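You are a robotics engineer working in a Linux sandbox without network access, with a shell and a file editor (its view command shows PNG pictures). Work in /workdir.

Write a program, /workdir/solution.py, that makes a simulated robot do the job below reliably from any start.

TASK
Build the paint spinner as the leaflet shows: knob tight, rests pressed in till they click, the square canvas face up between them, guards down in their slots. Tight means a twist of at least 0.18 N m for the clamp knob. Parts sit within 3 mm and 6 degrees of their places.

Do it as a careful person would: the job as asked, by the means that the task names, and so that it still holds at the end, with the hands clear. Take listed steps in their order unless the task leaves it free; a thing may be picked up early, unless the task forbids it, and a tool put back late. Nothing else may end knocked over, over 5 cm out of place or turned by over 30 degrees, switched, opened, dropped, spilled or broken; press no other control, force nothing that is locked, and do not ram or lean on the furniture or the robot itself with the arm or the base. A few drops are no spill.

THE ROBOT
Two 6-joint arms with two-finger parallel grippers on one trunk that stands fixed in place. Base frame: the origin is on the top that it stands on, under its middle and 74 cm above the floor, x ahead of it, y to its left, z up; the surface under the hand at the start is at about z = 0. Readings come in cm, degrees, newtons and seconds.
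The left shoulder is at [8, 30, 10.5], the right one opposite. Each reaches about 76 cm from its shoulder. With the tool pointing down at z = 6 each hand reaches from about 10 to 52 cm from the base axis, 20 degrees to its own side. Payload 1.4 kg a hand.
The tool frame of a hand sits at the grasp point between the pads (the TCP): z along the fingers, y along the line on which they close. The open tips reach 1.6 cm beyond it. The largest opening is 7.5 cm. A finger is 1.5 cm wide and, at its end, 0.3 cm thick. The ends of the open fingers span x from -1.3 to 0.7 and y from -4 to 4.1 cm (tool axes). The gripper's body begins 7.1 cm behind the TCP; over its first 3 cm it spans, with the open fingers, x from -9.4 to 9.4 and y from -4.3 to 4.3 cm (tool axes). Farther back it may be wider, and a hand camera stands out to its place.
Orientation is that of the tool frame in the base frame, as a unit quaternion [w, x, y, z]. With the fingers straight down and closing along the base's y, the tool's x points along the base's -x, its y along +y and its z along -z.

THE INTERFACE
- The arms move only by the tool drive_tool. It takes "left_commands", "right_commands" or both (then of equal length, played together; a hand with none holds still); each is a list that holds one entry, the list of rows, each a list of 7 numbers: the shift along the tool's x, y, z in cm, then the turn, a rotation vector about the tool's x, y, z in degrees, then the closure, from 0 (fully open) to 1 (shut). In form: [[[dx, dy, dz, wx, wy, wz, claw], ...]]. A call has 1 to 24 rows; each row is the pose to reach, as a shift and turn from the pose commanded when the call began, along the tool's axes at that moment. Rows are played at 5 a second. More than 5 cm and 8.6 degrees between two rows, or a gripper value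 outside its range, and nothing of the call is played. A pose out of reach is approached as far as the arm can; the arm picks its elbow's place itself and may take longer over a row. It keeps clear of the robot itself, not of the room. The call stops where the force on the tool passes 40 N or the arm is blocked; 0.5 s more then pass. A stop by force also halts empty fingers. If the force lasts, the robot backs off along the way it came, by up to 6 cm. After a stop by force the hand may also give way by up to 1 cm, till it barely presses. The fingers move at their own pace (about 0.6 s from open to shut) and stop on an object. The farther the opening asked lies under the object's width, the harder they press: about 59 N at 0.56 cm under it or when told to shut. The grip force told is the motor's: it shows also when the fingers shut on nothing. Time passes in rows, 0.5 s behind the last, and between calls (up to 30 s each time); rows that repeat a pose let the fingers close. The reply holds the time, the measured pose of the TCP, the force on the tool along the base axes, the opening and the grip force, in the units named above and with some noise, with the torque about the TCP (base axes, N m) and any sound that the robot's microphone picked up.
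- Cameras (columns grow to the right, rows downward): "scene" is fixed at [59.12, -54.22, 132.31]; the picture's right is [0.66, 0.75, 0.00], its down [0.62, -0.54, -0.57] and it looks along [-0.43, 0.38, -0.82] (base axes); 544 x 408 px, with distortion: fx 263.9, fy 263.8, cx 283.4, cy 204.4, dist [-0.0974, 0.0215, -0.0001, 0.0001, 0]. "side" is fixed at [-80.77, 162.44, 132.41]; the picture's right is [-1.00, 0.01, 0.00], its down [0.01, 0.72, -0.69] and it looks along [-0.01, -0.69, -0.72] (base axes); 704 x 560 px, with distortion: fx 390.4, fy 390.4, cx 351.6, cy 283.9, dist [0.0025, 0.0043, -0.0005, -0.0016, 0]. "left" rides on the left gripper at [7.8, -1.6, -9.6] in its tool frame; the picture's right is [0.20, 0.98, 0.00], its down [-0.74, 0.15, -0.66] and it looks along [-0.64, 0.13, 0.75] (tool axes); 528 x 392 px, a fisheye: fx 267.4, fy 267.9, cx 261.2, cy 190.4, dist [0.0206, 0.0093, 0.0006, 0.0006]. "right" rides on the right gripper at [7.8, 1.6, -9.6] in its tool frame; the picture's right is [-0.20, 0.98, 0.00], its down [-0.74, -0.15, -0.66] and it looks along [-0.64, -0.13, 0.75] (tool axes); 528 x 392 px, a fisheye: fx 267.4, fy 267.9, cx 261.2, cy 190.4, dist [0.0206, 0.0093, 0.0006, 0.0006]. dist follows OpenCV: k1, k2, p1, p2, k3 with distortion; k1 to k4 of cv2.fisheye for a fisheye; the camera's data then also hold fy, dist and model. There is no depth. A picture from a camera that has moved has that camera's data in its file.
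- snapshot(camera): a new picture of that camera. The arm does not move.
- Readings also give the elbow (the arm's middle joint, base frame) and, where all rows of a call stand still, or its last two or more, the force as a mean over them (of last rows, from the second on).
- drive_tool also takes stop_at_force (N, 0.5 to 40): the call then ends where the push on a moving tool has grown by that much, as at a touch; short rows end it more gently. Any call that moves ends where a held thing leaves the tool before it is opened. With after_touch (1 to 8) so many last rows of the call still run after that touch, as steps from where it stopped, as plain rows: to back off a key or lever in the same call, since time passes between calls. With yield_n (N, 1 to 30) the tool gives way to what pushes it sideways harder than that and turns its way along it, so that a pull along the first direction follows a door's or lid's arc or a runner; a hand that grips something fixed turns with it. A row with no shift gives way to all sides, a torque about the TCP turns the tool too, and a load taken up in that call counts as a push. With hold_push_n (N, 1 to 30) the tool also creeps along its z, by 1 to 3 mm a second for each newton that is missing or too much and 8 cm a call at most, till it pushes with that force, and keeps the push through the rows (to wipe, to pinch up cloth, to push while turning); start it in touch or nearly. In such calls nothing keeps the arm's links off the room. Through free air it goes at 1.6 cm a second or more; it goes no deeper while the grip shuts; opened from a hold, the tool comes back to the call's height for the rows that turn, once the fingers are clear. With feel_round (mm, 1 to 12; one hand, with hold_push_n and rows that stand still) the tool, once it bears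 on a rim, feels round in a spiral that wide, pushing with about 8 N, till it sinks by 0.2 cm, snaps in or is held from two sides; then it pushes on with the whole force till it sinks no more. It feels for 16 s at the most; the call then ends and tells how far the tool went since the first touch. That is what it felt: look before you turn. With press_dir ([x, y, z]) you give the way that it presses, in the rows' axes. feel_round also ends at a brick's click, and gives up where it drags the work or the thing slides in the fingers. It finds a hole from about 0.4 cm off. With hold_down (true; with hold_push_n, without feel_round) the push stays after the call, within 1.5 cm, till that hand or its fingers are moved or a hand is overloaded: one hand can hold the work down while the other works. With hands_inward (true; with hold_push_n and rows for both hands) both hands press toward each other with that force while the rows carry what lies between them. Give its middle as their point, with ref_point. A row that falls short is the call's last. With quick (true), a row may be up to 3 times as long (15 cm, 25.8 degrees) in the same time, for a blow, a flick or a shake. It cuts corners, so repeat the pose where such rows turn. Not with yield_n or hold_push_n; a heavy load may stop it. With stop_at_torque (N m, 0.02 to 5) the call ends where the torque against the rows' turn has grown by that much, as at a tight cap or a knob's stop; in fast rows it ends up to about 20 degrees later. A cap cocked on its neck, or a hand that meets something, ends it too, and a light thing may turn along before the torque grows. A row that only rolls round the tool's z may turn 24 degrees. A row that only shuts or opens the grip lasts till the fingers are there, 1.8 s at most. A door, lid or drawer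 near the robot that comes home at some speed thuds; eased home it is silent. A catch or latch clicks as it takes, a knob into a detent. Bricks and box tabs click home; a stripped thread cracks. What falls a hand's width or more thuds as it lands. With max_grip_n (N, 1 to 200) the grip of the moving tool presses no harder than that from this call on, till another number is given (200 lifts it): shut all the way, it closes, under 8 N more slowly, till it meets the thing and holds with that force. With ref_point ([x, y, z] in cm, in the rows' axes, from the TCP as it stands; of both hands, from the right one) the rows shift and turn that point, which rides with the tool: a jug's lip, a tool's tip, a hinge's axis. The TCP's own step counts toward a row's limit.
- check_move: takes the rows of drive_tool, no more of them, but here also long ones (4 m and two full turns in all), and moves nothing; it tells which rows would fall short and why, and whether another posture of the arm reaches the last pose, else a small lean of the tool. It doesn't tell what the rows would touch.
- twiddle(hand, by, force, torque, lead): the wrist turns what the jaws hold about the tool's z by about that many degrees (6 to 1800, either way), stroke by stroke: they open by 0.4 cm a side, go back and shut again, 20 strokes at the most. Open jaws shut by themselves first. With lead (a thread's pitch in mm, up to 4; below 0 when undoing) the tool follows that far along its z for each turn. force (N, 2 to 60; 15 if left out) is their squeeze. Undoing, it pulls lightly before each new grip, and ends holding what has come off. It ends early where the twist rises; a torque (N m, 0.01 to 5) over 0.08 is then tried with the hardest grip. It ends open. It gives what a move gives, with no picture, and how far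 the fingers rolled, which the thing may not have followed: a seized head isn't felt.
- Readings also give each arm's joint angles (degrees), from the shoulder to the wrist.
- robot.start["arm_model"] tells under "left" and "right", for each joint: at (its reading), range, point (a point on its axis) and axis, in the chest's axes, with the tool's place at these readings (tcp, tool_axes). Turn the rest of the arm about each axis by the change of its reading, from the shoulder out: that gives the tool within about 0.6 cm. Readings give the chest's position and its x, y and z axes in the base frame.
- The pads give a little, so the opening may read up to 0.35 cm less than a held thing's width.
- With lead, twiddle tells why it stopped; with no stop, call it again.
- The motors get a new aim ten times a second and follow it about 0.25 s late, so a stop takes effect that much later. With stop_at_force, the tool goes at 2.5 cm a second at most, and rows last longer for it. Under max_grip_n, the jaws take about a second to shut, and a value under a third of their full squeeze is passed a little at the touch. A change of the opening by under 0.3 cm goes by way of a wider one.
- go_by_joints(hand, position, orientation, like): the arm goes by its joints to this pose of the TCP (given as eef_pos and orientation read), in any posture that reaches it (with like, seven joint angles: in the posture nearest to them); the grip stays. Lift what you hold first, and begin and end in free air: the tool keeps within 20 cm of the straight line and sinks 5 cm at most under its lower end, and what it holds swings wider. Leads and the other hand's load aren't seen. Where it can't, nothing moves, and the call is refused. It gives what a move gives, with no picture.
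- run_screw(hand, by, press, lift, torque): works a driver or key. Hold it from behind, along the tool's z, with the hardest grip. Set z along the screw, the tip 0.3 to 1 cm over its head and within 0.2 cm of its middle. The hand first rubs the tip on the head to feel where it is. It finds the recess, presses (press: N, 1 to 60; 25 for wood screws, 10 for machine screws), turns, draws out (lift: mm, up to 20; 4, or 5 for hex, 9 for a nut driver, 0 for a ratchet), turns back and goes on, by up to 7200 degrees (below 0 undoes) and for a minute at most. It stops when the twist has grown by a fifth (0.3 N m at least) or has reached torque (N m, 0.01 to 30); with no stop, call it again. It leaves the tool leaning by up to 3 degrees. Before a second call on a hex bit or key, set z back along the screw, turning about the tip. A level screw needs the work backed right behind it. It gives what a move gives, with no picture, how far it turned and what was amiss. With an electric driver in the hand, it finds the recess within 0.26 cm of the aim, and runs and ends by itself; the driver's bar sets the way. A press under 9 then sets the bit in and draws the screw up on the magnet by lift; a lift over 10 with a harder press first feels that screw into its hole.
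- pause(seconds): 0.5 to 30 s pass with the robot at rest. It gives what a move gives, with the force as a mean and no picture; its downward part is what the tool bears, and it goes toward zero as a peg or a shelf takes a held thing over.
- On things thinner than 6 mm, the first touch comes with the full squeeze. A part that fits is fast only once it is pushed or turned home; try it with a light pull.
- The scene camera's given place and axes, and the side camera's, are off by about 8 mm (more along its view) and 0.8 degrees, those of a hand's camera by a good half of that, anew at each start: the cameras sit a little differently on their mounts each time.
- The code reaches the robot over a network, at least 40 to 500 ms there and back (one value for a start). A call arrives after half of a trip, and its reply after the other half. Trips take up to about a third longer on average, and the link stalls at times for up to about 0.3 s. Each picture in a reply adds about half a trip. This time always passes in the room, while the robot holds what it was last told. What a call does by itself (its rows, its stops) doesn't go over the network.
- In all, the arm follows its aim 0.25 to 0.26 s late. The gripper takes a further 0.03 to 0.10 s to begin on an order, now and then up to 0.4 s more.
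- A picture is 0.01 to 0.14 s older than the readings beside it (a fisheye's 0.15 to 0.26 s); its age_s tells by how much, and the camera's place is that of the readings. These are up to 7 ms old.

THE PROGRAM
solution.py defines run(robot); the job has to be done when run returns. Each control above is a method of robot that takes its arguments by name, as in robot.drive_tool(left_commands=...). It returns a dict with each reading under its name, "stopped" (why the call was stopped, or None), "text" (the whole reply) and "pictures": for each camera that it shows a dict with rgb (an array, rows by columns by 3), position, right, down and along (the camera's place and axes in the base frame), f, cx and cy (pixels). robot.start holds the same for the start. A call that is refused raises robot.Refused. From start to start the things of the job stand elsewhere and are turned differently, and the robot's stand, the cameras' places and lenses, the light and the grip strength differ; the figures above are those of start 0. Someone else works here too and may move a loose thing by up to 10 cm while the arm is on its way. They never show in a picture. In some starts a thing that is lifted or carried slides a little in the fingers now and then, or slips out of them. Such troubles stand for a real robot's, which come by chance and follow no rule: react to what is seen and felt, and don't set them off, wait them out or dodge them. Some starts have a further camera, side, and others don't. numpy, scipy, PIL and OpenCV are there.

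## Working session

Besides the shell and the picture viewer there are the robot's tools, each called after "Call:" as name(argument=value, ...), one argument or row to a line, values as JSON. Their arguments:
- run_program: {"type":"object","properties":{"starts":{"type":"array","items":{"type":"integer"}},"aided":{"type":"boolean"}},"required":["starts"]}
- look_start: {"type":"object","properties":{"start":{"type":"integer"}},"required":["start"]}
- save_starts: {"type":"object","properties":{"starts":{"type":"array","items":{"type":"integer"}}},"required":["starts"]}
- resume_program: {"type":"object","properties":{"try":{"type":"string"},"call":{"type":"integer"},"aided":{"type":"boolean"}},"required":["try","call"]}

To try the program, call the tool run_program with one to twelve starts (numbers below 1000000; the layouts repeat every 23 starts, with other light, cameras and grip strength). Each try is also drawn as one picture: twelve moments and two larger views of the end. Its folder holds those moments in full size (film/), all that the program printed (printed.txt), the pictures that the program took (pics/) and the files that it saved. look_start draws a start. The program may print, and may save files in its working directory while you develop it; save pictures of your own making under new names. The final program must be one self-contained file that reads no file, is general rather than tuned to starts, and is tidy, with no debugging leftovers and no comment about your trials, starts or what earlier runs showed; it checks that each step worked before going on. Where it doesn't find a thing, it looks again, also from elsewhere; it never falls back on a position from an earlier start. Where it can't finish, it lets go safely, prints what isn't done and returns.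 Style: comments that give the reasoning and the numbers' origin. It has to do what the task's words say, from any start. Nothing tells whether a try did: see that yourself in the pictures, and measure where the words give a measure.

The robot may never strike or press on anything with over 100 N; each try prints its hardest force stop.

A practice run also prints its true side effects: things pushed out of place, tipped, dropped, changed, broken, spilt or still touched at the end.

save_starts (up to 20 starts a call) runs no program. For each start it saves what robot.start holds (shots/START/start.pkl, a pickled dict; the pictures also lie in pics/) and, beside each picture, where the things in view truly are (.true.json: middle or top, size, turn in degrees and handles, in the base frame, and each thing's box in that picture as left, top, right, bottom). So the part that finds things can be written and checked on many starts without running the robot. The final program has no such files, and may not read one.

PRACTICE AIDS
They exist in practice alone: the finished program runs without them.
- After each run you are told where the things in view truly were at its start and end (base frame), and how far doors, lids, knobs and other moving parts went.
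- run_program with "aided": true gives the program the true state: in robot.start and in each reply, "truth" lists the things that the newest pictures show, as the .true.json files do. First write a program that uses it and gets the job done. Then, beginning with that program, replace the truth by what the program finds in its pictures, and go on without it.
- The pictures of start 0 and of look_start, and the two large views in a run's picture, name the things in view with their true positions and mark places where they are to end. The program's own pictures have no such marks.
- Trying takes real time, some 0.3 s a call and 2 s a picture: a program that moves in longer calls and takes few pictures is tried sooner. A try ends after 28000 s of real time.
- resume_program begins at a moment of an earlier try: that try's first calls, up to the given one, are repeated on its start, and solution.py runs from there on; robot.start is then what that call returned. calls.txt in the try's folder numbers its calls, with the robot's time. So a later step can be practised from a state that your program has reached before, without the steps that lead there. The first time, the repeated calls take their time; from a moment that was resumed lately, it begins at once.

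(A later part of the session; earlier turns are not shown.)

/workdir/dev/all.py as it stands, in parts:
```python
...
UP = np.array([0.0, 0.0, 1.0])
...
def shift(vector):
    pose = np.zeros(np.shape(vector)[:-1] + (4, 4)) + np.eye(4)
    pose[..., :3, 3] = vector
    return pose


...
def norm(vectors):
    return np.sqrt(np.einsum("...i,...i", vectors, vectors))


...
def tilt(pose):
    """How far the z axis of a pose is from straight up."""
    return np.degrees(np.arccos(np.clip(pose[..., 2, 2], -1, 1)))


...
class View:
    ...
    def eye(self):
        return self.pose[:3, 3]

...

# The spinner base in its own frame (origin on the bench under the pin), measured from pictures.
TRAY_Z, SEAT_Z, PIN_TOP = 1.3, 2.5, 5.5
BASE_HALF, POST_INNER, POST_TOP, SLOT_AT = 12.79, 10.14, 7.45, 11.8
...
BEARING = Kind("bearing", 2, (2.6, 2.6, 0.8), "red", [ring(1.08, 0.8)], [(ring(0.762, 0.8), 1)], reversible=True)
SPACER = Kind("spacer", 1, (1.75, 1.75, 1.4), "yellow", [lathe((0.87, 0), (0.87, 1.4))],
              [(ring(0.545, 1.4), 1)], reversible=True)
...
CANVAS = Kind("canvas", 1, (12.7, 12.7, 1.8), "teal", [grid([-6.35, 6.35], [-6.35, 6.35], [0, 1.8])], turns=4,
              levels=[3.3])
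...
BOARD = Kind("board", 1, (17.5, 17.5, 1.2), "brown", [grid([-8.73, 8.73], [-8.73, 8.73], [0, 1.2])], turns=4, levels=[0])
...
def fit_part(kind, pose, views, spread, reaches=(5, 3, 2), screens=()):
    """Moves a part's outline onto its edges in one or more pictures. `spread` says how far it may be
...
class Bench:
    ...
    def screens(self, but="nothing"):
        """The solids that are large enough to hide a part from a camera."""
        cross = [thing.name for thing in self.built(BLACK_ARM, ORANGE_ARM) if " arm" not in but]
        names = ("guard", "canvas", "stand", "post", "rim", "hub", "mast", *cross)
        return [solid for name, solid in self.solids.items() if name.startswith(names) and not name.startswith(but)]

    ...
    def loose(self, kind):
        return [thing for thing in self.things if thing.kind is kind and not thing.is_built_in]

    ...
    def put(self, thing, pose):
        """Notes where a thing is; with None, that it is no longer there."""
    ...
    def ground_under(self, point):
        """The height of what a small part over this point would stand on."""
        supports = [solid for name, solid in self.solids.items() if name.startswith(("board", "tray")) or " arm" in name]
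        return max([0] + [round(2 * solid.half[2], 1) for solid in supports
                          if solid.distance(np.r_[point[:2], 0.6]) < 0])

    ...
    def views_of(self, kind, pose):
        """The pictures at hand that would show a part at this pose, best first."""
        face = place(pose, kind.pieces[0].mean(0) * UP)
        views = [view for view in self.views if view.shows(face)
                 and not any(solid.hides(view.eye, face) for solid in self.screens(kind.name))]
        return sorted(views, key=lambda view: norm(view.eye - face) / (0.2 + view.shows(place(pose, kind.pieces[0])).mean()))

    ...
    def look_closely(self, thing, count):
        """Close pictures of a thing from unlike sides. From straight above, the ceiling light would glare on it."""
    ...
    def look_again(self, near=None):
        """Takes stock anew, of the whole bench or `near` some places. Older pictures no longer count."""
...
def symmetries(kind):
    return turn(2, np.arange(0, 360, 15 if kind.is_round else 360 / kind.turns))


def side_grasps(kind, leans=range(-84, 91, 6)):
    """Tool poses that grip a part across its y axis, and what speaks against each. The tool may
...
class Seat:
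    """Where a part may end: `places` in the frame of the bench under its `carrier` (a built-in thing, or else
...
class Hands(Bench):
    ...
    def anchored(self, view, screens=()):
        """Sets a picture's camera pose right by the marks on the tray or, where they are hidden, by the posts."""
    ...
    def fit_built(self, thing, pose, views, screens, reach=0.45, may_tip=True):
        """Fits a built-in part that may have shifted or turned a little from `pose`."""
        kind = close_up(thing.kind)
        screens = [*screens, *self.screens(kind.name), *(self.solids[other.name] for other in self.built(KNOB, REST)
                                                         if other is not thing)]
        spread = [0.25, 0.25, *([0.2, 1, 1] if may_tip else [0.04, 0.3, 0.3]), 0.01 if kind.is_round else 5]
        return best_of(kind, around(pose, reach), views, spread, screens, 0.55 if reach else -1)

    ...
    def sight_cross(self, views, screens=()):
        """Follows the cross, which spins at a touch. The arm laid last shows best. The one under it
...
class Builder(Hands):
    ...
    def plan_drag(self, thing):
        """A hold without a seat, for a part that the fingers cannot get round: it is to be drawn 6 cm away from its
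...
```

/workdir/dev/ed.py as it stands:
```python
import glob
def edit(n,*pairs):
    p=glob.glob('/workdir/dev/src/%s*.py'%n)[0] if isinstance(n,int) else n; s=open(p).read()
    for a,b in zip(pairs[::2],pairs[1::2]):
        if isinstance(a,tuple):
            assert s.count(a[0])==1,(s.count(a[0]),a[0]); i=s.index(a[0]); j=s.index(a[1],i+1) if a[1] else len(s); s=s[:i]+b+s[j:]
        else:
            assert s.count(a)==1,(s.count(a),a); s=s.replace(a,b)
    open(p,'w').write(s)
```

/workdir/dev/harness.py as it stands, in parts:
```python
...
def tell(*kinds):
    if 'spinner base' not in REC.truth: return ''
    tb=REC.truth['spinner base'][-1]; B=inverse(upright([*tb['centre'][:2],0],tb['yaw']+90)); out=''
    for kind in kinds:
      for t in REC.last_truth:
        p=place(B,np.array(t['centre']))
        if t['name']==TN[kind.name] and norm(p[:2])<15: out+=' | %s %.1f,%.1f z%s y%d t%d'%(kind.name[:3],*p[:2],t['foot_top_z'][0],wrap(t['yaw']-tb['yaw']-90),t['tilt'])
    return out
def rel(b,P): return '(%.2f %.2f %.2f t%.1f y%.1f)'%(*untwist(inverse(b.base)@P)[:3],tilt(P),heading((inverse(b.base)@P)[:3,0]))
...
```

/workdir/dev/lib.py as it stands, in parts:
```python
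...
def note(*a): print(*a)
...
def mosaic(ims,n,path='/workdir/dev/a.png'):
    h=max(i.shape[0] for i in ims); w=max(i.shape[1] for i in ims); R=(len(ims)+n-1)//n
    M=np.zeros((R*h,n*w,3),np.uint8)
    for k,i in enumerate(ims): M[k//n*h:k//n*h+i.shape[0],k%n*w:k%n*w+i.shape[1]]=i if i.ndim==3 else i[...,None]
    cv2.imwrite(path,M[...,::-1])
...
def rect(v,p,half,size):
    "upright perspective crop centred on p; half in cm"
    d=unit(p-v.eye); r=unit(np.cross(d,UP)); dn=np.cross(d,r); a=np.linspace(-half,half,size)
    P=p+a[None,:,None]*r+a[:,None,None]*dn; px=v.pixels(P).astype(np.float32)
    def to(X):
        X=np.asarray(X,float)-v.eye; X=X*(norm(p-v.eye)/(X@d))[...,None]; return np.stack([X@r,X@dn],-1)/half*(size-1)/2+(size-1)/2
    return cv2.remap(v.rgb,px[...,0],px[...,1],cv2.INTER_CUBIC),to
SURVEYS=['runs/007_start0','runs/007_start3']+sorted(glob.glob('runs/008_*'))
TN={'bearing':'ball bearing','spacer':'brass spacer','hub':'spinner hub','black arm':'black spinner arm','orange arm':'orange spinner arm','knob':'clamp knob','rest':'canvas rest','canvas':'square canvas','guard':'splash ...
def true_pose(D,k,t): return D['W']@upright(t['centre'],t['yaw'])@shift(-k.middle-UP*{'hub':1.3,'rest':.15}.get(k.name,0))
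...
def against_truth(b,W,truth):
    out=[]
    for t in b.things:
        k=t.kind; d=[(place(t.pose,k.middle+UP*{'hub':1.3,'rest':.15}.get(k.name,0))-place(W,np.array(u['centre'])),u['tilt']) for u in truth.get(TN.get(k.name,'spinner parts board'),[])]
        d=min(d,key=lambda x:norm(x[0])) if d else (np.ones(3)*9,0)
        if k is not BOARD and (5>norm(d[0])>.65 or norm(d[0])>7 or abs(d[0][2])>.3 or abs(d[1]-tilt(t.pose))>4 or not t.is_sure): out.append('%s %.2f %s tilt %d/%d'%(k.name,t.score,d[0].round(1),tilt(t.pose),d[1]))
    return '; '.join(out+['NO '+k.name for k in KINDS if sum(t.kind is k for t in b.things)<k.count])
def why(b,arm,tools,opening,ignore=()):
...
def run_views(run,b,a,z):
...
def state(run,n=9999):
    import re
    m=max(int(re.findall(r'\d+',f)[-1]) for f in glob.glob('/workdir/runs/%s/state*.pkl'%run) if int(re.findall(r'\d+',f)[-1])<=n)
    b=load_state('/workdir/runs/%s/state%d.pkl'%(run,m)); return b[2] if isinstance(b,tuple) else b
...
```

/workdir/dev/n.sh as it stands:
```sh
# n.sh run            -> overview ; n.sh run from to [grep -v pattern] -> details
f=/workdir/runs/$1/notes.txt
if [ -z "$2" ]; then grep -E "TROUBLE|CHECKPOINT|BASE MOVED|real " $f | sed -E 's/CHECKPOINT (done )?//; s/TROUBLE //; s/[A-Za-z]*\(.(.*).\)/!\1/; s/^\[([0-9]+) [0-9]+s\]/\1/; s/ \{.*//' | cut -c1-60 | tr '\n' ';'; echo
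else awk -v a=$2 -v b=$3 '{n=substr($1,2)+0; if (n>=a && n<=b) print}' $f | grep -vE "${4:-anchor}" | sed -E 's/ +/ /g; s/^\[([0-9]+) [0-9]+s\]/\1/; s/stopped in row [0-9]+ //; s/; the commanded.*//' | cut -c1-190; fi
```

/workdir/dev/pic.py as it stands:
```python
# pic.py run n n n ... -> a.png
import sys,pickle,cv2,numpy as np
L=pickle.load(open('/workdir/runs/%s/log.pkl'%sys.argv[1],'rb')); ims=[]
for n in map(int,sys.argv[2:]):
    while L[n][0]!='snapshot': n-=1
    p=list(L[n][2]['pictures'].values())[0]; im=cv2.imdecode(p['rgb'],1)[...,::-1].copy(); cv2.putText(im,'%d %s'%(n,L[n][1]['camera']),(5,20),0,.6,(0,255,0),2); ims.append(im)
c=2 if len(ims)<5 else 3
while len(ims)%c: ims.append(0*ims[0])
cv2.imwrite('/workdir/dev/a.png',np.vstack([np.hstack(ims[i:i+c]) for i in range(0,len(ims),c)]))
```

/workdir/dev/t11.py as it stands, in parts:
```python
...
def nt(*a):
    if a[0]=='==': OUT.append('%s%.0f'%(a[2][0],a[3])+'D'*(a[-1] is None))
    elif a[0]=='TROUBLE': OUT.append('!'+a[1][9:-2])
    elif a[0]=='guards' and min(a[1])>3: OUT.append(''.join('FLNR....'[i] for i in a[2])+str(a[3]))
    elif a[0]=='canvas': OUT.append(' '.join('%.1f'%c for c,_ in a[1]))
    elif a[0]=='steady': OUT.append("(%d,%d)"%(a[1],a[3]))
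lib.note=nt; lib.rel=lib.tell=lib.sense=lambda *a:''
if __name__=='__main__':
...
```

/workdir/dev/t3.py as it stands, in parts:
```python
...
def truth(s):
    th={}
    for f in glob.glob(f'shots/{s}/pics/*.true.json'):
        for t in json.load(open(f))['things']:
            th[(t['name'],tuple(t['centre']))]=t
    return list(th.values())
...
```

```bash
cd /workdir && sed -i 's/^lib.note=nt;/import traceback; lib._tb=traceback; lib.note=nt;/' dev/t11.py && sed -i "s/    elif a\[0\]=='TROUBLE': OUT.append('!'+a\[1\]\[9:-2\])/    elif a[0]=='TROUBLE': OUT.append('!'+a[1][9:-2]+a[2][:1500])/" dev/t11.py && C=1 N=1 python3 dev/t11.py 0 '[0]' 2>&1 | head -30; sed -n '/^Q_MIN/,/^def sag/p' dev/src/10_geom.py | head -90
```

```text
0 CAN inf inf inf inf 5.9 4.3 5.6 6.6 8.2 r4 !or('SVD did not converge in Linear Least SquaresTraceback (most recent call last):
  File "/workdir/dev/all.py", line 2133, in install
    self.carry(hold)
    ~~~~~~~~~~^^^^^^
  File "/workdir/dev/all.py", line 2028, in carry
    self.post_watcher(hold)
    ~~~~~~~~~~~~~~~~~^^^^^^
  File "/workdir/dev/all.py", line 1941, in post_watcher
    return best and arm.travel(q[best], 0.5, 3)
                    ~~~~~~~~~~^^^^^^^^^^^^^^^^^
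  File "/workdir/dev/all.py", line 533, in travel
    return self.pass_along(way, opening, rest)
           ~~~~~~~~~~~~~~~^^^^^^^^^^^^^^^^^^^^
  File "/workdir/dev/all.py", line 546, in pass_along
    self.follow(rows, rest, opening)
    ~~~~~~~~~~~^^^^^^^^^^^^^^^^^^^^^
  File "/workdir/dev/all.py", line 511, in follow
    return self.send(np.array(commands + commands[-1:] * rest), openings, **options)
           ~~~~~~~~~^^^^^^^^^^^^^^^^^^^^^^^^^^^^^^^^^^^^^^^^^^^^^^^^^^^^^^^^^^^^^^^^
  File "/workdir/dev/all.py", line 440, in send
    stopped = self.drive(**self.rows(part, openings[first:first + 20]), **options)
  File "/workdir/dev/all.py", line 463, in drive
    arm.take_readings(reply)
    ~~~~~~~~~~~~~~~~~^^^^^^^
  File "/workdir/dev/all.py", line 285, in take_readings
    self.q = solve(lambda q: np.r_[(q - rough) / 0.03, (chain(self.hand, q)[-1][:3, 3] - tip) / 0.01],
             ~~~~~^^^^^^^^^^^^^^^^^^^^^^^^^^^^^^^^^^^^^^^^^^^^^^^^^^^^^^^^^^^^^^^^^^^^^^^^^^^^^^^^^^^^
                   rough, 1)[0]
                   ^^^^^^^^^
  File "/workdir/dev/all.py", line 129, in solve
Q_MIN = np.array([-148, -88, 2, -88, -88, -118.0])
Q_MAX = np.array([148, 118, 175, 88, 88, 118.0])


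def chain(hand, q, link_errors=0.0):
    """The frames of the six joints and, last, that of the tool."""
    links = LINKS + link_errors
    turns = (turn(2, q[..., 0]), turn(1, q[..., 1]), turn(1, q[..., 2] - 90), turn(1, q[..., 3] - 90),
             turn(0, -q[..., 4]), turn(1, 180) @ turn(2, q[..., 5]))
    frames = [shift([0, SHOULDER_Y * SIDE[hand], 0])]
    for link, joint in zip(links, turns):
        frames.append(frames[-1] @ shift(link) @ joint)
    return frames[1:] + [frames[-1] @ shift(TCP)]


def joints_of(hand, pose):
    """The elbow-up joint angles that read as this tool pose; NaN out of reach."""
    wrist = place(pose, -TCP) - LINKS[0] - [0, SHOULDER_Y * SIDE[hand], 0]
    swing = heading(wrist)
    local = turn(2, -swing) @ pose
    sideways = np.degrees(np.arcsin(np.clip(-local[..., 1, 2], -1, 1)))
    pitch = np.arctan2(-local[..., 0, 2], -local[..., 2, 2])
    rolled = turn(1, 180) @ turn(0, sideways) @ turn(1, -np.degrees(pitch)) @ local
    out = norm(wrist[..., :2]) - LINKS[1, 0] - LINKS[4, 2] * np.sin(pitch)
    high = wrist[..., 2] - LINKS[4, 2] * np.cos(pitch)
    upper, fore = norm(LINKS[2]), norm(LINKS[3])
    c = (out ** 2 + high ** 2 - upper ** 2 - fore ** 2) / (2 * upper * fore)
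    bend = np.arccos(np.where(np.abs(c) <= 1, c, np.nan))
    shoulder = np.degrees(np.arctan2(out, high) - np.arctan2(fore * np.sin(bend), upper + fore * c))
    elbow = np.degrees(bend + np.arctan2(LINKS[3, 2], LINKS[3, 0]))
    return np.stack([swing, shoulder, elbow, np.degrees(pitch) + 180 - shoulder - elbow, sideways,
                     heading(rolled[..., :3, 0])], -1)


def sag(q):
```

```bash
cd /workdir/dev && python3 - <<'E'
from ed import edit
edit(50,'''(np.abs(q[:, 0]) < 105)][:900]''','''(np.abs(q[:, 0]) < 105) & (q[:, 2] > STRAIGHT)][:900]''')
edit(60,'''        # A straight arm has no reach to spare for corrections, so the elbow's stop is taken to be at 25 degrees.
''','','q[..., 2] - 25)','q[..., 2] - STRAIGHT)')
edit(10,'''Q_MAX = np.array([148, 118, 175, 88, 88, 118.0])
''','''Q_MAX = np.array([148, 118, 175, 88, 88, 118.0])
# With the elbow bent by less, the arm has no reach to spare for corrections.
STRAIGHT = 25
''')
E
sh n.sh 028_start129 590 640 | grep -v "cross \|lower " | head -20; grep -h "confirm" ../runs/02[458]*/notes.txt | python3 -c "
import sys,re,collections,numpy as np
S=collections.defaultdict(list)
for l in sys.stdin:
    m=re.search(r'confirm (\D+) \d+ (\S+) \((\S+) (\S+) (\S+) t(\S+)',l)
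    if m: S[m[1]].append([float(m[2]),float(m[6]),float(m[5])])
for k,v in S.items(): print(k,len(v),np.percentile(v,[0,5,20,50,95,100],axis=0).T.round(2).tolist())
"
```

```text
591 sight canvas 0.57 [-0.08 -0.3 0. ]
593 sight canvas 0.59 [-0.05 -0.21 -0.05]
595 gripped 1.76 [ 0.24 0. 0.02 -0. 0.4 -0. ]
604 held canvas 0.44 [-0.62 -0.03 0.08 0.21 -0.76 1.42] (-0.96 -0.53 13.61 t4.4 y44.6) | can -2.0,0.4 z13.1 y-46 t4
609 held canvas 0.56 [-0.24 -0.05 0.01 0. 0.17 -1.65] (-0.16 -0.17 11.44 t5.2 y40.9) | can -1.0,1.0 z10.9 y-48 t4
611 slide -0.15 (-0.09 0.12 9.75 t4.9 y42.9) F1,-1,-1 M0.03 w1.76 | can -0.9,1.2 z9.2 y-46 t4
616 confirm canvas 104 0.62 (-0.91 0.14 9.28 t6.6 y43.4) | can -0.7,0.8 z8.8 y-47 t8
622 confirm canvas 104 0.69 (-0.65 0.76 9.48 t6.2 y42.4) | can -0.5,0.4 z8.7 y-47 t8
627 confirm canvas 104 0.78 (-0.48 0.52 9.53 t7.8 y42.8) | can -0.5,0.4 z8.7 y-47 t8
640 canvas 0.14 0.00 0.00 0.00
640 canvas 0.14 0.00 0.00 0.00
640 canvas 0.14 0.00 0.00 0.00
bearing 64 [[0.03, 0.34, 0.51, 0.62, 0.81, 0.88], [0.0, 0.1, 0.3, 0.5, 1.0, 1.8], [2.48, 2.49, 2.5, 3.62, 4.72, 4.85]]
spacer 32 [[0.33, 0.34, 0.41, 0.44, 0.53, 0.55], [0.3, 0.4, 0.64, 1.3, 2.79, 3.3], [3.01, 3.05, 3.12, 3.23, 3.39, 3.47]]
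hub 28 [[0.53, 0.55, 0.56, 0.59, 0.65, 0.65], [0.1, 0.24, 0.34, 0.65, 1.2, 1.5], [2.72, 2.8, 2.83, 2.87, 2.91, 2.93]]
black arm 27 [[0.65, 0.7, 0.73, 0.8, 0.85, 0.85], [0.1, 0.1, 0.1, 0.2, 0.74, 1.3], [6.39, 6.39, 6.41, 6.42, 6.46, 6.48]]
orange arm 26 [[0.67, 0.75, 0.83, 0.88, 0.91, 0.93], [0.1, 0.1, 0.1, 0.3, 0.98, 1.3], [6.33, 6.39, 6.42, 6.44, 6.5, 6.75]]
knob 32 [[0.41, 0.43, 0.5, 0.69, 0.75, 0.76], [0.1, 0.16, 0.3, 0.6, 1.09, 1.5], [7.73, 7.74, 7.76, 7.85, 8.04, 8.08]]
rest 72 [[0.78, 0.83, 0.9, 0.92, 0.96, 0.98], [0.1, 0.2, 0.4, 0.65, 2.0, 2.3], [7.57, 7.61, 7.65, 7.7, 7.78, 7.8]]
canvas 18 [[0.21, 0.51, 0.67, 0.76, 0.85, 0.88], [0.1, 0.1, 0.3, 0.7, 6.78, 7.8], [9.04, 9.05, 9.17, 9.31, 9.49, 9.53]]
guard 42 [[0.33, 0.38, 0.51, 0.55, 0.66, 0.68], [0.1, 0.11, 0.3, 0.55, 1.4, 3.3], [0.75, 1.12, 1.24, 1.35, 1.69, 1.72]]
```

```bash
cd /workdir/dev && python3 - <<'E'
from ed import edit
edit(70,('''        for _ in range(3):
            self.sight_cross(views, self.arms)''','''        self.put(thing, None)
        self.look_again(np.array([thing.middle'''),'''        for least in (0.45, 0.35, 0.25):
            self.sight_cross(views, self.arms)
            home = thing.pose
            pose, score = self.fit_built(thing, home, views, self.arms)
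            note('confirm', thing.name, score, rel(self, pose), tell(thing.kind))
            # The smaller a part, the less its outline tells of its tilt. A canvas caught on a pin slants by 3 degrees or more.
            is_level = tilt(pose) < (2.7 if thing.kind is CANVAS else 3 + 25 / thing.kind.size.max())
            if score > least - 0.15 * (thing.kind is SPACER) and norm((pose - home)[:3, 3]) < 0.7 and is_level:
                return
            if least > 0.3:
                views = [self.anchored(view) for view in self.look_closely(thing, 2)]
        if score > 0.55:
            # It is plainly seen to sit wrong, so it is to be taken anew from there.
            thing.is_built_in, thing.is_sure = False, True
            return self.put(thing, pose)
''',
'''        for angle in range(-40, 50, 10):
''','''        for angle in [0] if norm((canvas.pose - self.base)[:2, 3]) < BASE_HALF else range(-40, 50, 10):
''')
E
sh n.sh 028_start132 60 110 | head -40;
```

```text
85 guard 0.88* 0.80* 0.62* 0.95* 0.10 0.19 0.59
93 measure guard 103 0.29 [ 0.03 -0.06 0.03 1.28 0.35 -0.34]
93 measure guard 100 0.39 [ 0.13 -0.12 0.03 0.18 1. -0.15]
93 measure guard 101 0.26 [ 2.24 0.17 0.01 1.76 1.11 -1.71]
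93 measure guard 102 0.5 [ 0.57 -0.21 -0. 0.31 0.3 0.18]
93 canvas 0.86*
100 measure guard 103 0.43 [ 0.14 0.2 -0. 0.13 -0.3 -1.05]
100 measure guard 100 0.49 [ 0.11 0.18 -0.02 -0.57 0.33 -0.15]
100 measure guard 101 0.49 [ 0.88 0.09 -0. 0.12 0.22 -0.25]
100 measure guard 102 0.29 [ 0.39 0.23 0.04 0.8 -0.68 -0.18]
100 board 0.64* 0.04 0.13 0.06
107 measure guard 103 0.56 [0.04 0.09 0.01 0.84 0.1 0.37]
107 measure guard 100 0.44 [-0.61 0.22 0.05 2.14 -0.33 -0.06]
107 measure guard 101 0.33 [ 0.22 -0.12 -0.01 -0.51 -0.63 -0.88]
107 measure guard 102 0.42 [ 0.33 0.11 -0.04 0.4 -0.6 -0.42]
107 orange arm 0.79* 0.50 0.22 0.20
107 black arm 0.60* 0.25 0.29 0.20
107 hub 0.96*
107 rest 0.87* 0.83* 0.84* 0.76* 0.30 0.35 0.20
107 knob 0.88*
107 bearing 0.88* 0.87*
107 spacer 0.81*
107 CHECKPOINT survey
107 TROUBLE Trouble('no hand can take the bearing') 
107 TROUBLE Trouble('no hand can take the bearing') 
107 TROUBLE Trouble('no hand can take the bearing') 
107 Traceback (most recent call last):
107 real 427 cpu 96 {'drive_tool': 99, 'snapshot': 44}
```

```bash
cd /workdir/dev && sh n.sh 028_start128 150 250 | grep -v "^[0-9]* \(held\|slide\)" | head -50
```

```text
158 inspect spacer 134 0.93 [ 34.89 -13.36 1.99] 0.0
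158 == spacer 134 right 0.0 [ 0.1 0. -0.99] [-0.3 0. 1.95] 3.95 (0.00 0.00 3.30 t0.0 y15.0)
161 sight spacer 0.78 [-0.05 0.1 -0.09]
166 sight spacer 0.71 [-0.02 0.1 0.09]
167 gripped 1.59 [ 0.09 0. 0.16 -0. 0.19 0. ]
189 confirm spacer 134 0.33 (-0.09 0.00 3.19 t2.1 y15.0) | spa 0.0,0.0 z3.3 y-96 t0
189 CHECKPOINT done spacer
197 inspect bearing 131 0.68 [ 16.47 -32.17 1.1 ] 43.24
197 == bearing 131 right 0.62 [ 0.69 -0.56 -0.46] [-0.86 1.25 1.96] 0.1 None
200 sight bearing 0.73 [-0.12 -0.13 -0.01]
204 sight bearing 0.11 [-0.03 -0.19 0. ]
204 TROUBLE Lost('the bearing is no longer where it was') 
214 bearing 0.57* 0.49 0.45 0.05
222 inspect bearing 144 0.74 [ 16.66 -32.15 1.01] 43.41
222 == bearing 144 right 0.9 [ 0.62 -0.15 -0.77] [-1.4 -0.19 2.09] 0.1 None
224 sight bearing 0.66 [0.22 0.26 0. ]
227 sight bearing 0.74 [ 0.35 0.21 -0. ]
229 sight bearing 0.88 [ 0.3 -0.08 -0.01]
231 sight bearing 0.81 [ 0.44 -0.04 -0.01]
232 drag F0,-1,1 M0.07 w0.00 [ 17.61 -31.67 3. ] [[39.5, -19.0, 2.9], [18.0, -32.3, 1.1]]
233 drag F-1,2,0 M-0.04 w0.00 [ 17.43 -37.79 1.88] [[39.5, -19.0, 2.9], [17.8, -32.6, 0.4]]
242 inspect bearing 144 0.65 [ 17.76 -32.25 0.4 ] 0.01
242 TROUBLE Trouble('no hand can take the bearing') 
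242 TROUBLE Trouble('no hand can take the bearing') 
242 TROUBLE Trouble('no hand can take the bearing') 
242 Traceback (most recent call last):
242 real 687 cpu 115 {'drive_tool': 256, 'snapshot': 95}
```

```bash
cd /workdir/dev && cat > /tmp/t.py <<'E'
exec(open('lib.py').read())
for run,n in (('028_start132',107),('028_start128',189)):
    b=state(run,n); print(run,b.base[:3,3],b.wall_y,{k:(s.pose[:3,3].round(1).tolist(),np.round(s.half,1).tolist()) for k,s in b.solids.items() if k.startswith(('leaf','back','orange','black','stand'))})
    print([(t['centre'],t['yaw']) for k in ('ball bearing','spinner base','orange spinner arm') for t in b.truth[k]])
    t=b.loose(BEARING)[0]
    if n==189: b.put(t,shift([17.76,-32.25,0]))
    seat=Seat(b, None, shift(2.5 * UP) @ symmetries(BEARING), 3)
    for t in b.loose(BEARING):
        print(t.name,t.middle)
        for a in b.arms:
            a.caution=-.5
            print(a.hand,why(b,a,t.pose@symmetries(BEARING)[:,None]@side_grasps(BEARING)[1][::2],3.2))
    for a in b.arms: print('seat',why(b,a,b.base@seat.places[::2,None]@side_grasps(BEARING)[1][::2],3.6))
E
python3 /tmp/t.py; python3 pic.py 028_start128 204 242
```

```text
028_start132 [37.64 -8.91  0.  ] -59.16819627547407 {'orange arm 112': ([19.5, -6.8, 0.6], [8.4, 1.3, 0.6]), 'black arm 116': ([11.3, 8.9, 0.6], [8.4, 1.3, 0.6]), 'stand': ([44.0, 16.3, 2.0], [6.3, 7.7, 2.0]), 'back wall': ([135.0, 0.0, 100.0], [65.0, 200.0, 100.0]), 'leaflet 0': ([70.4, -9.2, 8.8], [12.5, 30.0, 16.5]), 'leaflet 1': ([70.4, 68.8, 8.8], [12.5, 23.0, 16.5])}
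[([42.4, -24.8, 0.4], 26.0), ([36.9, -33.5, 1.6], 113.0), ([39.5, -9.0, 3.8], -90.0), ([21.4, -6.8, 0.6], -98.0)]
bearing 129 [ 35.16 -33.76   0.41]
left ([('joints', 344), ('bench:2.3', 16)], (-3.49, 'bench:2.3', 'bench', 282, array([-59.,  79.,  21.,  23.,  26.,  15.])))
right ([('joints', 193), ('board 10:0.2', 65), ('bench:1.3', 19), ('bench:2.3', 17), ('canvas 1:0.9', 14), ('canvas 1:0.7', 12), ('canvas 1:1.2', 11)], (-0.28, 'board 10:0.2', 'board 108', 353, array([ -8.,   8., 120.,  37.,   2.,   8.])))
bearing 130 [ 40.65 -24.86   0.39]
left ([('joints', 332), ('bench:2.3', 24), ('tray:2.3', 3), ('rim 3:2.3', 1)], (-1.37, 'tray:2.3', 'tray', 326, array([-59.,  61.,  47.,  23., -11., -11.])))
right ([('joints', 201), ('canvas 1:0.9', 30), ('bench:2.3', 23), ('canvas 1:0.7', 22), ('bench:1.3', 17), ('rim 3:0.4', 13), ('ok', 8)], (0.18, 'ok', 'bench', 280, array([ 19.,  29.,  94.,  67.,  34., 114.])))
seat ([('joints', 136), ('ok', 18), ('bench:2.3', 10), ('rim 2:2.3', 5), ('rim 1:2.3', 5), ('bench:1.3', 2), ('tray:1.3', 2)], (0.54, 'ok', 'seat', 9, array([-53.,  49.,  53.,  62., -19., -52.])))
seat ([('joints', 102), ('ok', 46), ('bench:2.3', 8), ('rim 2:2.3', 5), ('rim 3:2.3', 4), ('guard 10:4.4', 4), ('bench:1.3', 3)], (0.54, 'ok', 'seat', 38, array([ 34.,  24.,  92.,  49.,  -5., -25.])))
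028_start128 [ 39.57 -18.43   0.  ] -68.72595001162644 {'orange arm 115': ([18.9, -23.9, 0.6], [8.4, 1.3, 0.6]), 'black arm 116': ([12.8, -10.8, 0.6], [8.4, 1.3, 0.6]), 'stand': ([27.6, 6.2, 2.0], [6.3, 7.7, 2.0]), 'back wall': ([136.0, 0.0, 100.0], [64.0, 200.0, 100.0]), 'leaflet 0': ([72.4, -29.2, 8.8], [12.5, 24.5, 16.5]), 'leaflet 1': ([72.4, 64.3, 8.8], [12.5, 27.0, 16.5])}
[([18.8, -18.9, 1.6], 61.0), ([18.8, -18.8, 4.7], 61.0), ([39.3, -18.9, 8.5], 61.0), ([39.5, -19.0, 5.4], 61.0), ([39.5, -19.0, 2.9], 61.0), ([16.5, -32.5, 1.2], -83.0), ([39.5, -19.0, 3.8], -90.0), ([18.9, -24.4, 0.6], -95.0)]
bearing 131 [ 17.76 -32.25   0.4 ]
left ([('joints', 329), ('bench:2.3', 22), ('own', 8), ('orange a:2.3', 1)], (-0.17, 'own', 'bench', 251, array([-72.,  67.,  34.,  42.,  35.,  31.])))
right ([('joints', 158), ('wrist', 46), ('bench:4.4', 42), ('orange a:0.2', 39), ('own', 27), ('bench:1.3', 12), ('post 2:1.6', 9)], (0.05, 'orange a:0.2', 'orange arm 115', 68, array([ -9., -34., 152.,  58., -10., -71.])))
seat ([('joints', 154), ('bench:2.3', 9), ('ok', 4), ('rim 2:2.3', 3), ('tray:2.3', 3), ('rim 1:2.3', 3), ('rim 1:1.6', 1)], (0.5, 'ok', 'bearing 129', 175, array([-58.,  54.,  47.,  45., -15., -29.])))
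seat ([('joints', 107), ('ok', 44), ('bench:2.3', 7), ('rim 2:2.3', 4), ('tray:2.3', 4), ('guard 10:4.4', 4), ('rim 3:2.3', 2)], (0.54, 'ok', 'seat', 173, array([ 18.,  18., 101.,  53.,  10.,  45.])))
```

View /workdir/dev/a.png

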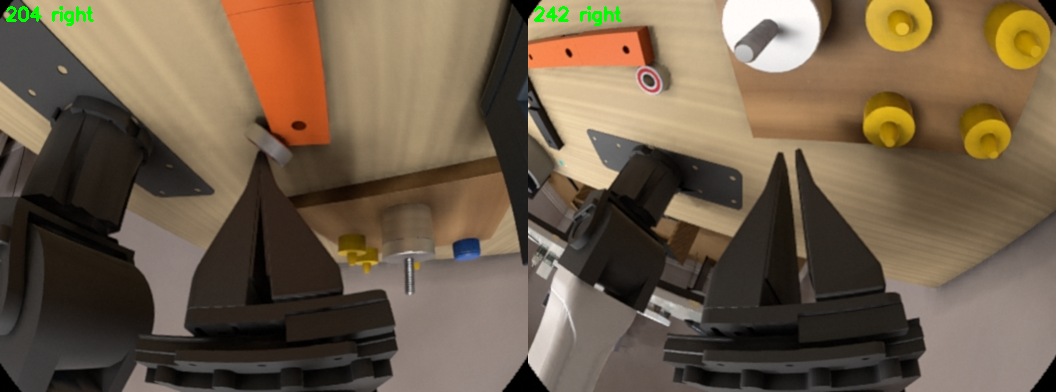

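```bash
cd /workdir/dev && cat > /tmp/t.py <<'E'
exec(open('lib.py').read())
b=state('028_start128',189); t=b.loose(BEARING)[0]; b.put(t,shift([17.76,-32.25,0]))
old=b.strain
def st(arm,series,op,ig=()):
    c=old(arm,series,op,ig)
    if arm is b.right:
        print(np.isfinite(c).sum())
        for k in range(series.shape[1]): print(k,why(b,arm,series[:600,k],.1,ig))
    return c
b.strain=st
for a in b.arms: a.caution=-.2
h=b.plan_drag(t); print(h.cost,h.way_out)
b=state('028_start132',107); b.views=list(run_views('028_start132',b,10,107).values())
t=b.loose(BEARING)[0]; V=b.views_of(BEARING,t.pose)[:5]; print([(v.n,v.eye.round()) for v in V],b.ground_under(t.middle),[x.pose[:3,3] for x in b.loose(BOARD)],b.truth['spinner parts board'],t.is_sure,tilt(t.pose))
for z in (0,1.2):
    p,s=fit_part(BEARING,shift([35.16,-33.76,z]),V,[1, 1, 0.02, 0.05, 0.05, 5],(5,3,2),b.screens('bearing')); print(p[:3,3],s,b.ground_under(p[:3,3]))
mosaic([rect(v,t.middle,8,260)[0] for v in V],5)
E
python3 /tmp/t.py
```

```text
0
0 ([('joints', 326), ('wrist', 110), ('orange a:0.2', 101), ('own', 61), ('post 2:1.6', 1), ('orange a:2.3', 1)], (-0.05, 'orange a:0.2', 'orange arm 115', 295, array([-39., -16., 144.,  64., -30., -70.])))
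1 ([('joints', 364), ('ok', 100), ('wrist', 87), ('own', 49)], (2.86, 'ok', 'orange arm 115', 320, array([-36., -15., 137.,  76., -25., -96.])))
2 ([('joints', 326), ('wrist', 110), ('orange a:0.2', 101), ('own', 61), ('post 2:1.6', 1), ('orange a:2.3', 1)], (-0.05, 'orange a:0.2', 'orange arm 115', 295, array([-39., -16., 144.,  64., -30., -70.])))
3 ([('joints', 315), ('ok', 107), ('wrist', 95), ('own', 70), ('post 2:2.3', 6), ('orange a:2.3', 3), ('bench:2.3', 2)], (1.06, 'ok', 'bench', 141, array([-27., -31., 148.,  63., -15., -90.])))
4 ([('joints', 288), ('ok', 131), ('wrist', 80), ('own', 74), ('post 2:2.3', 17), ('orange a:2.3', 6), ('bench:2.3', 2)], (1.06, 'ok', 'bench', 141, array([ -37.,  -25.,  146.,   63.,  -15., -101.])))
5 ([('joints', 288), ('ok', 154), ('wrist', 83), ('own', 70), ('post 2:2.3', 5)], (3.26, 'ok', 'board 111', 253, array([ -28.,  -21.,  137.,   75.,   -7., -113.])))
inf [-0. -6.  0.]Traceback (most recent call last):
  File "/tmp/t.py", line 14, in <module>
    t=b.loose(BEARING)[0]; V=b.views_of(BEARING,t.pose)[:5]; print([(v.n,v.eye.round()) for v in V],b.ground_under(t.middle),[x.pose[:3,3] for x in b.loose(BOARD)],b.truth['spinner parts board'],t.is_sure,tilt(t.pose))
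                                                                                                                                                                    ~~~~~~~^^^^^^^^^^^^^^^^^^^^^^^
KeyError: 'spinner parts board'
```

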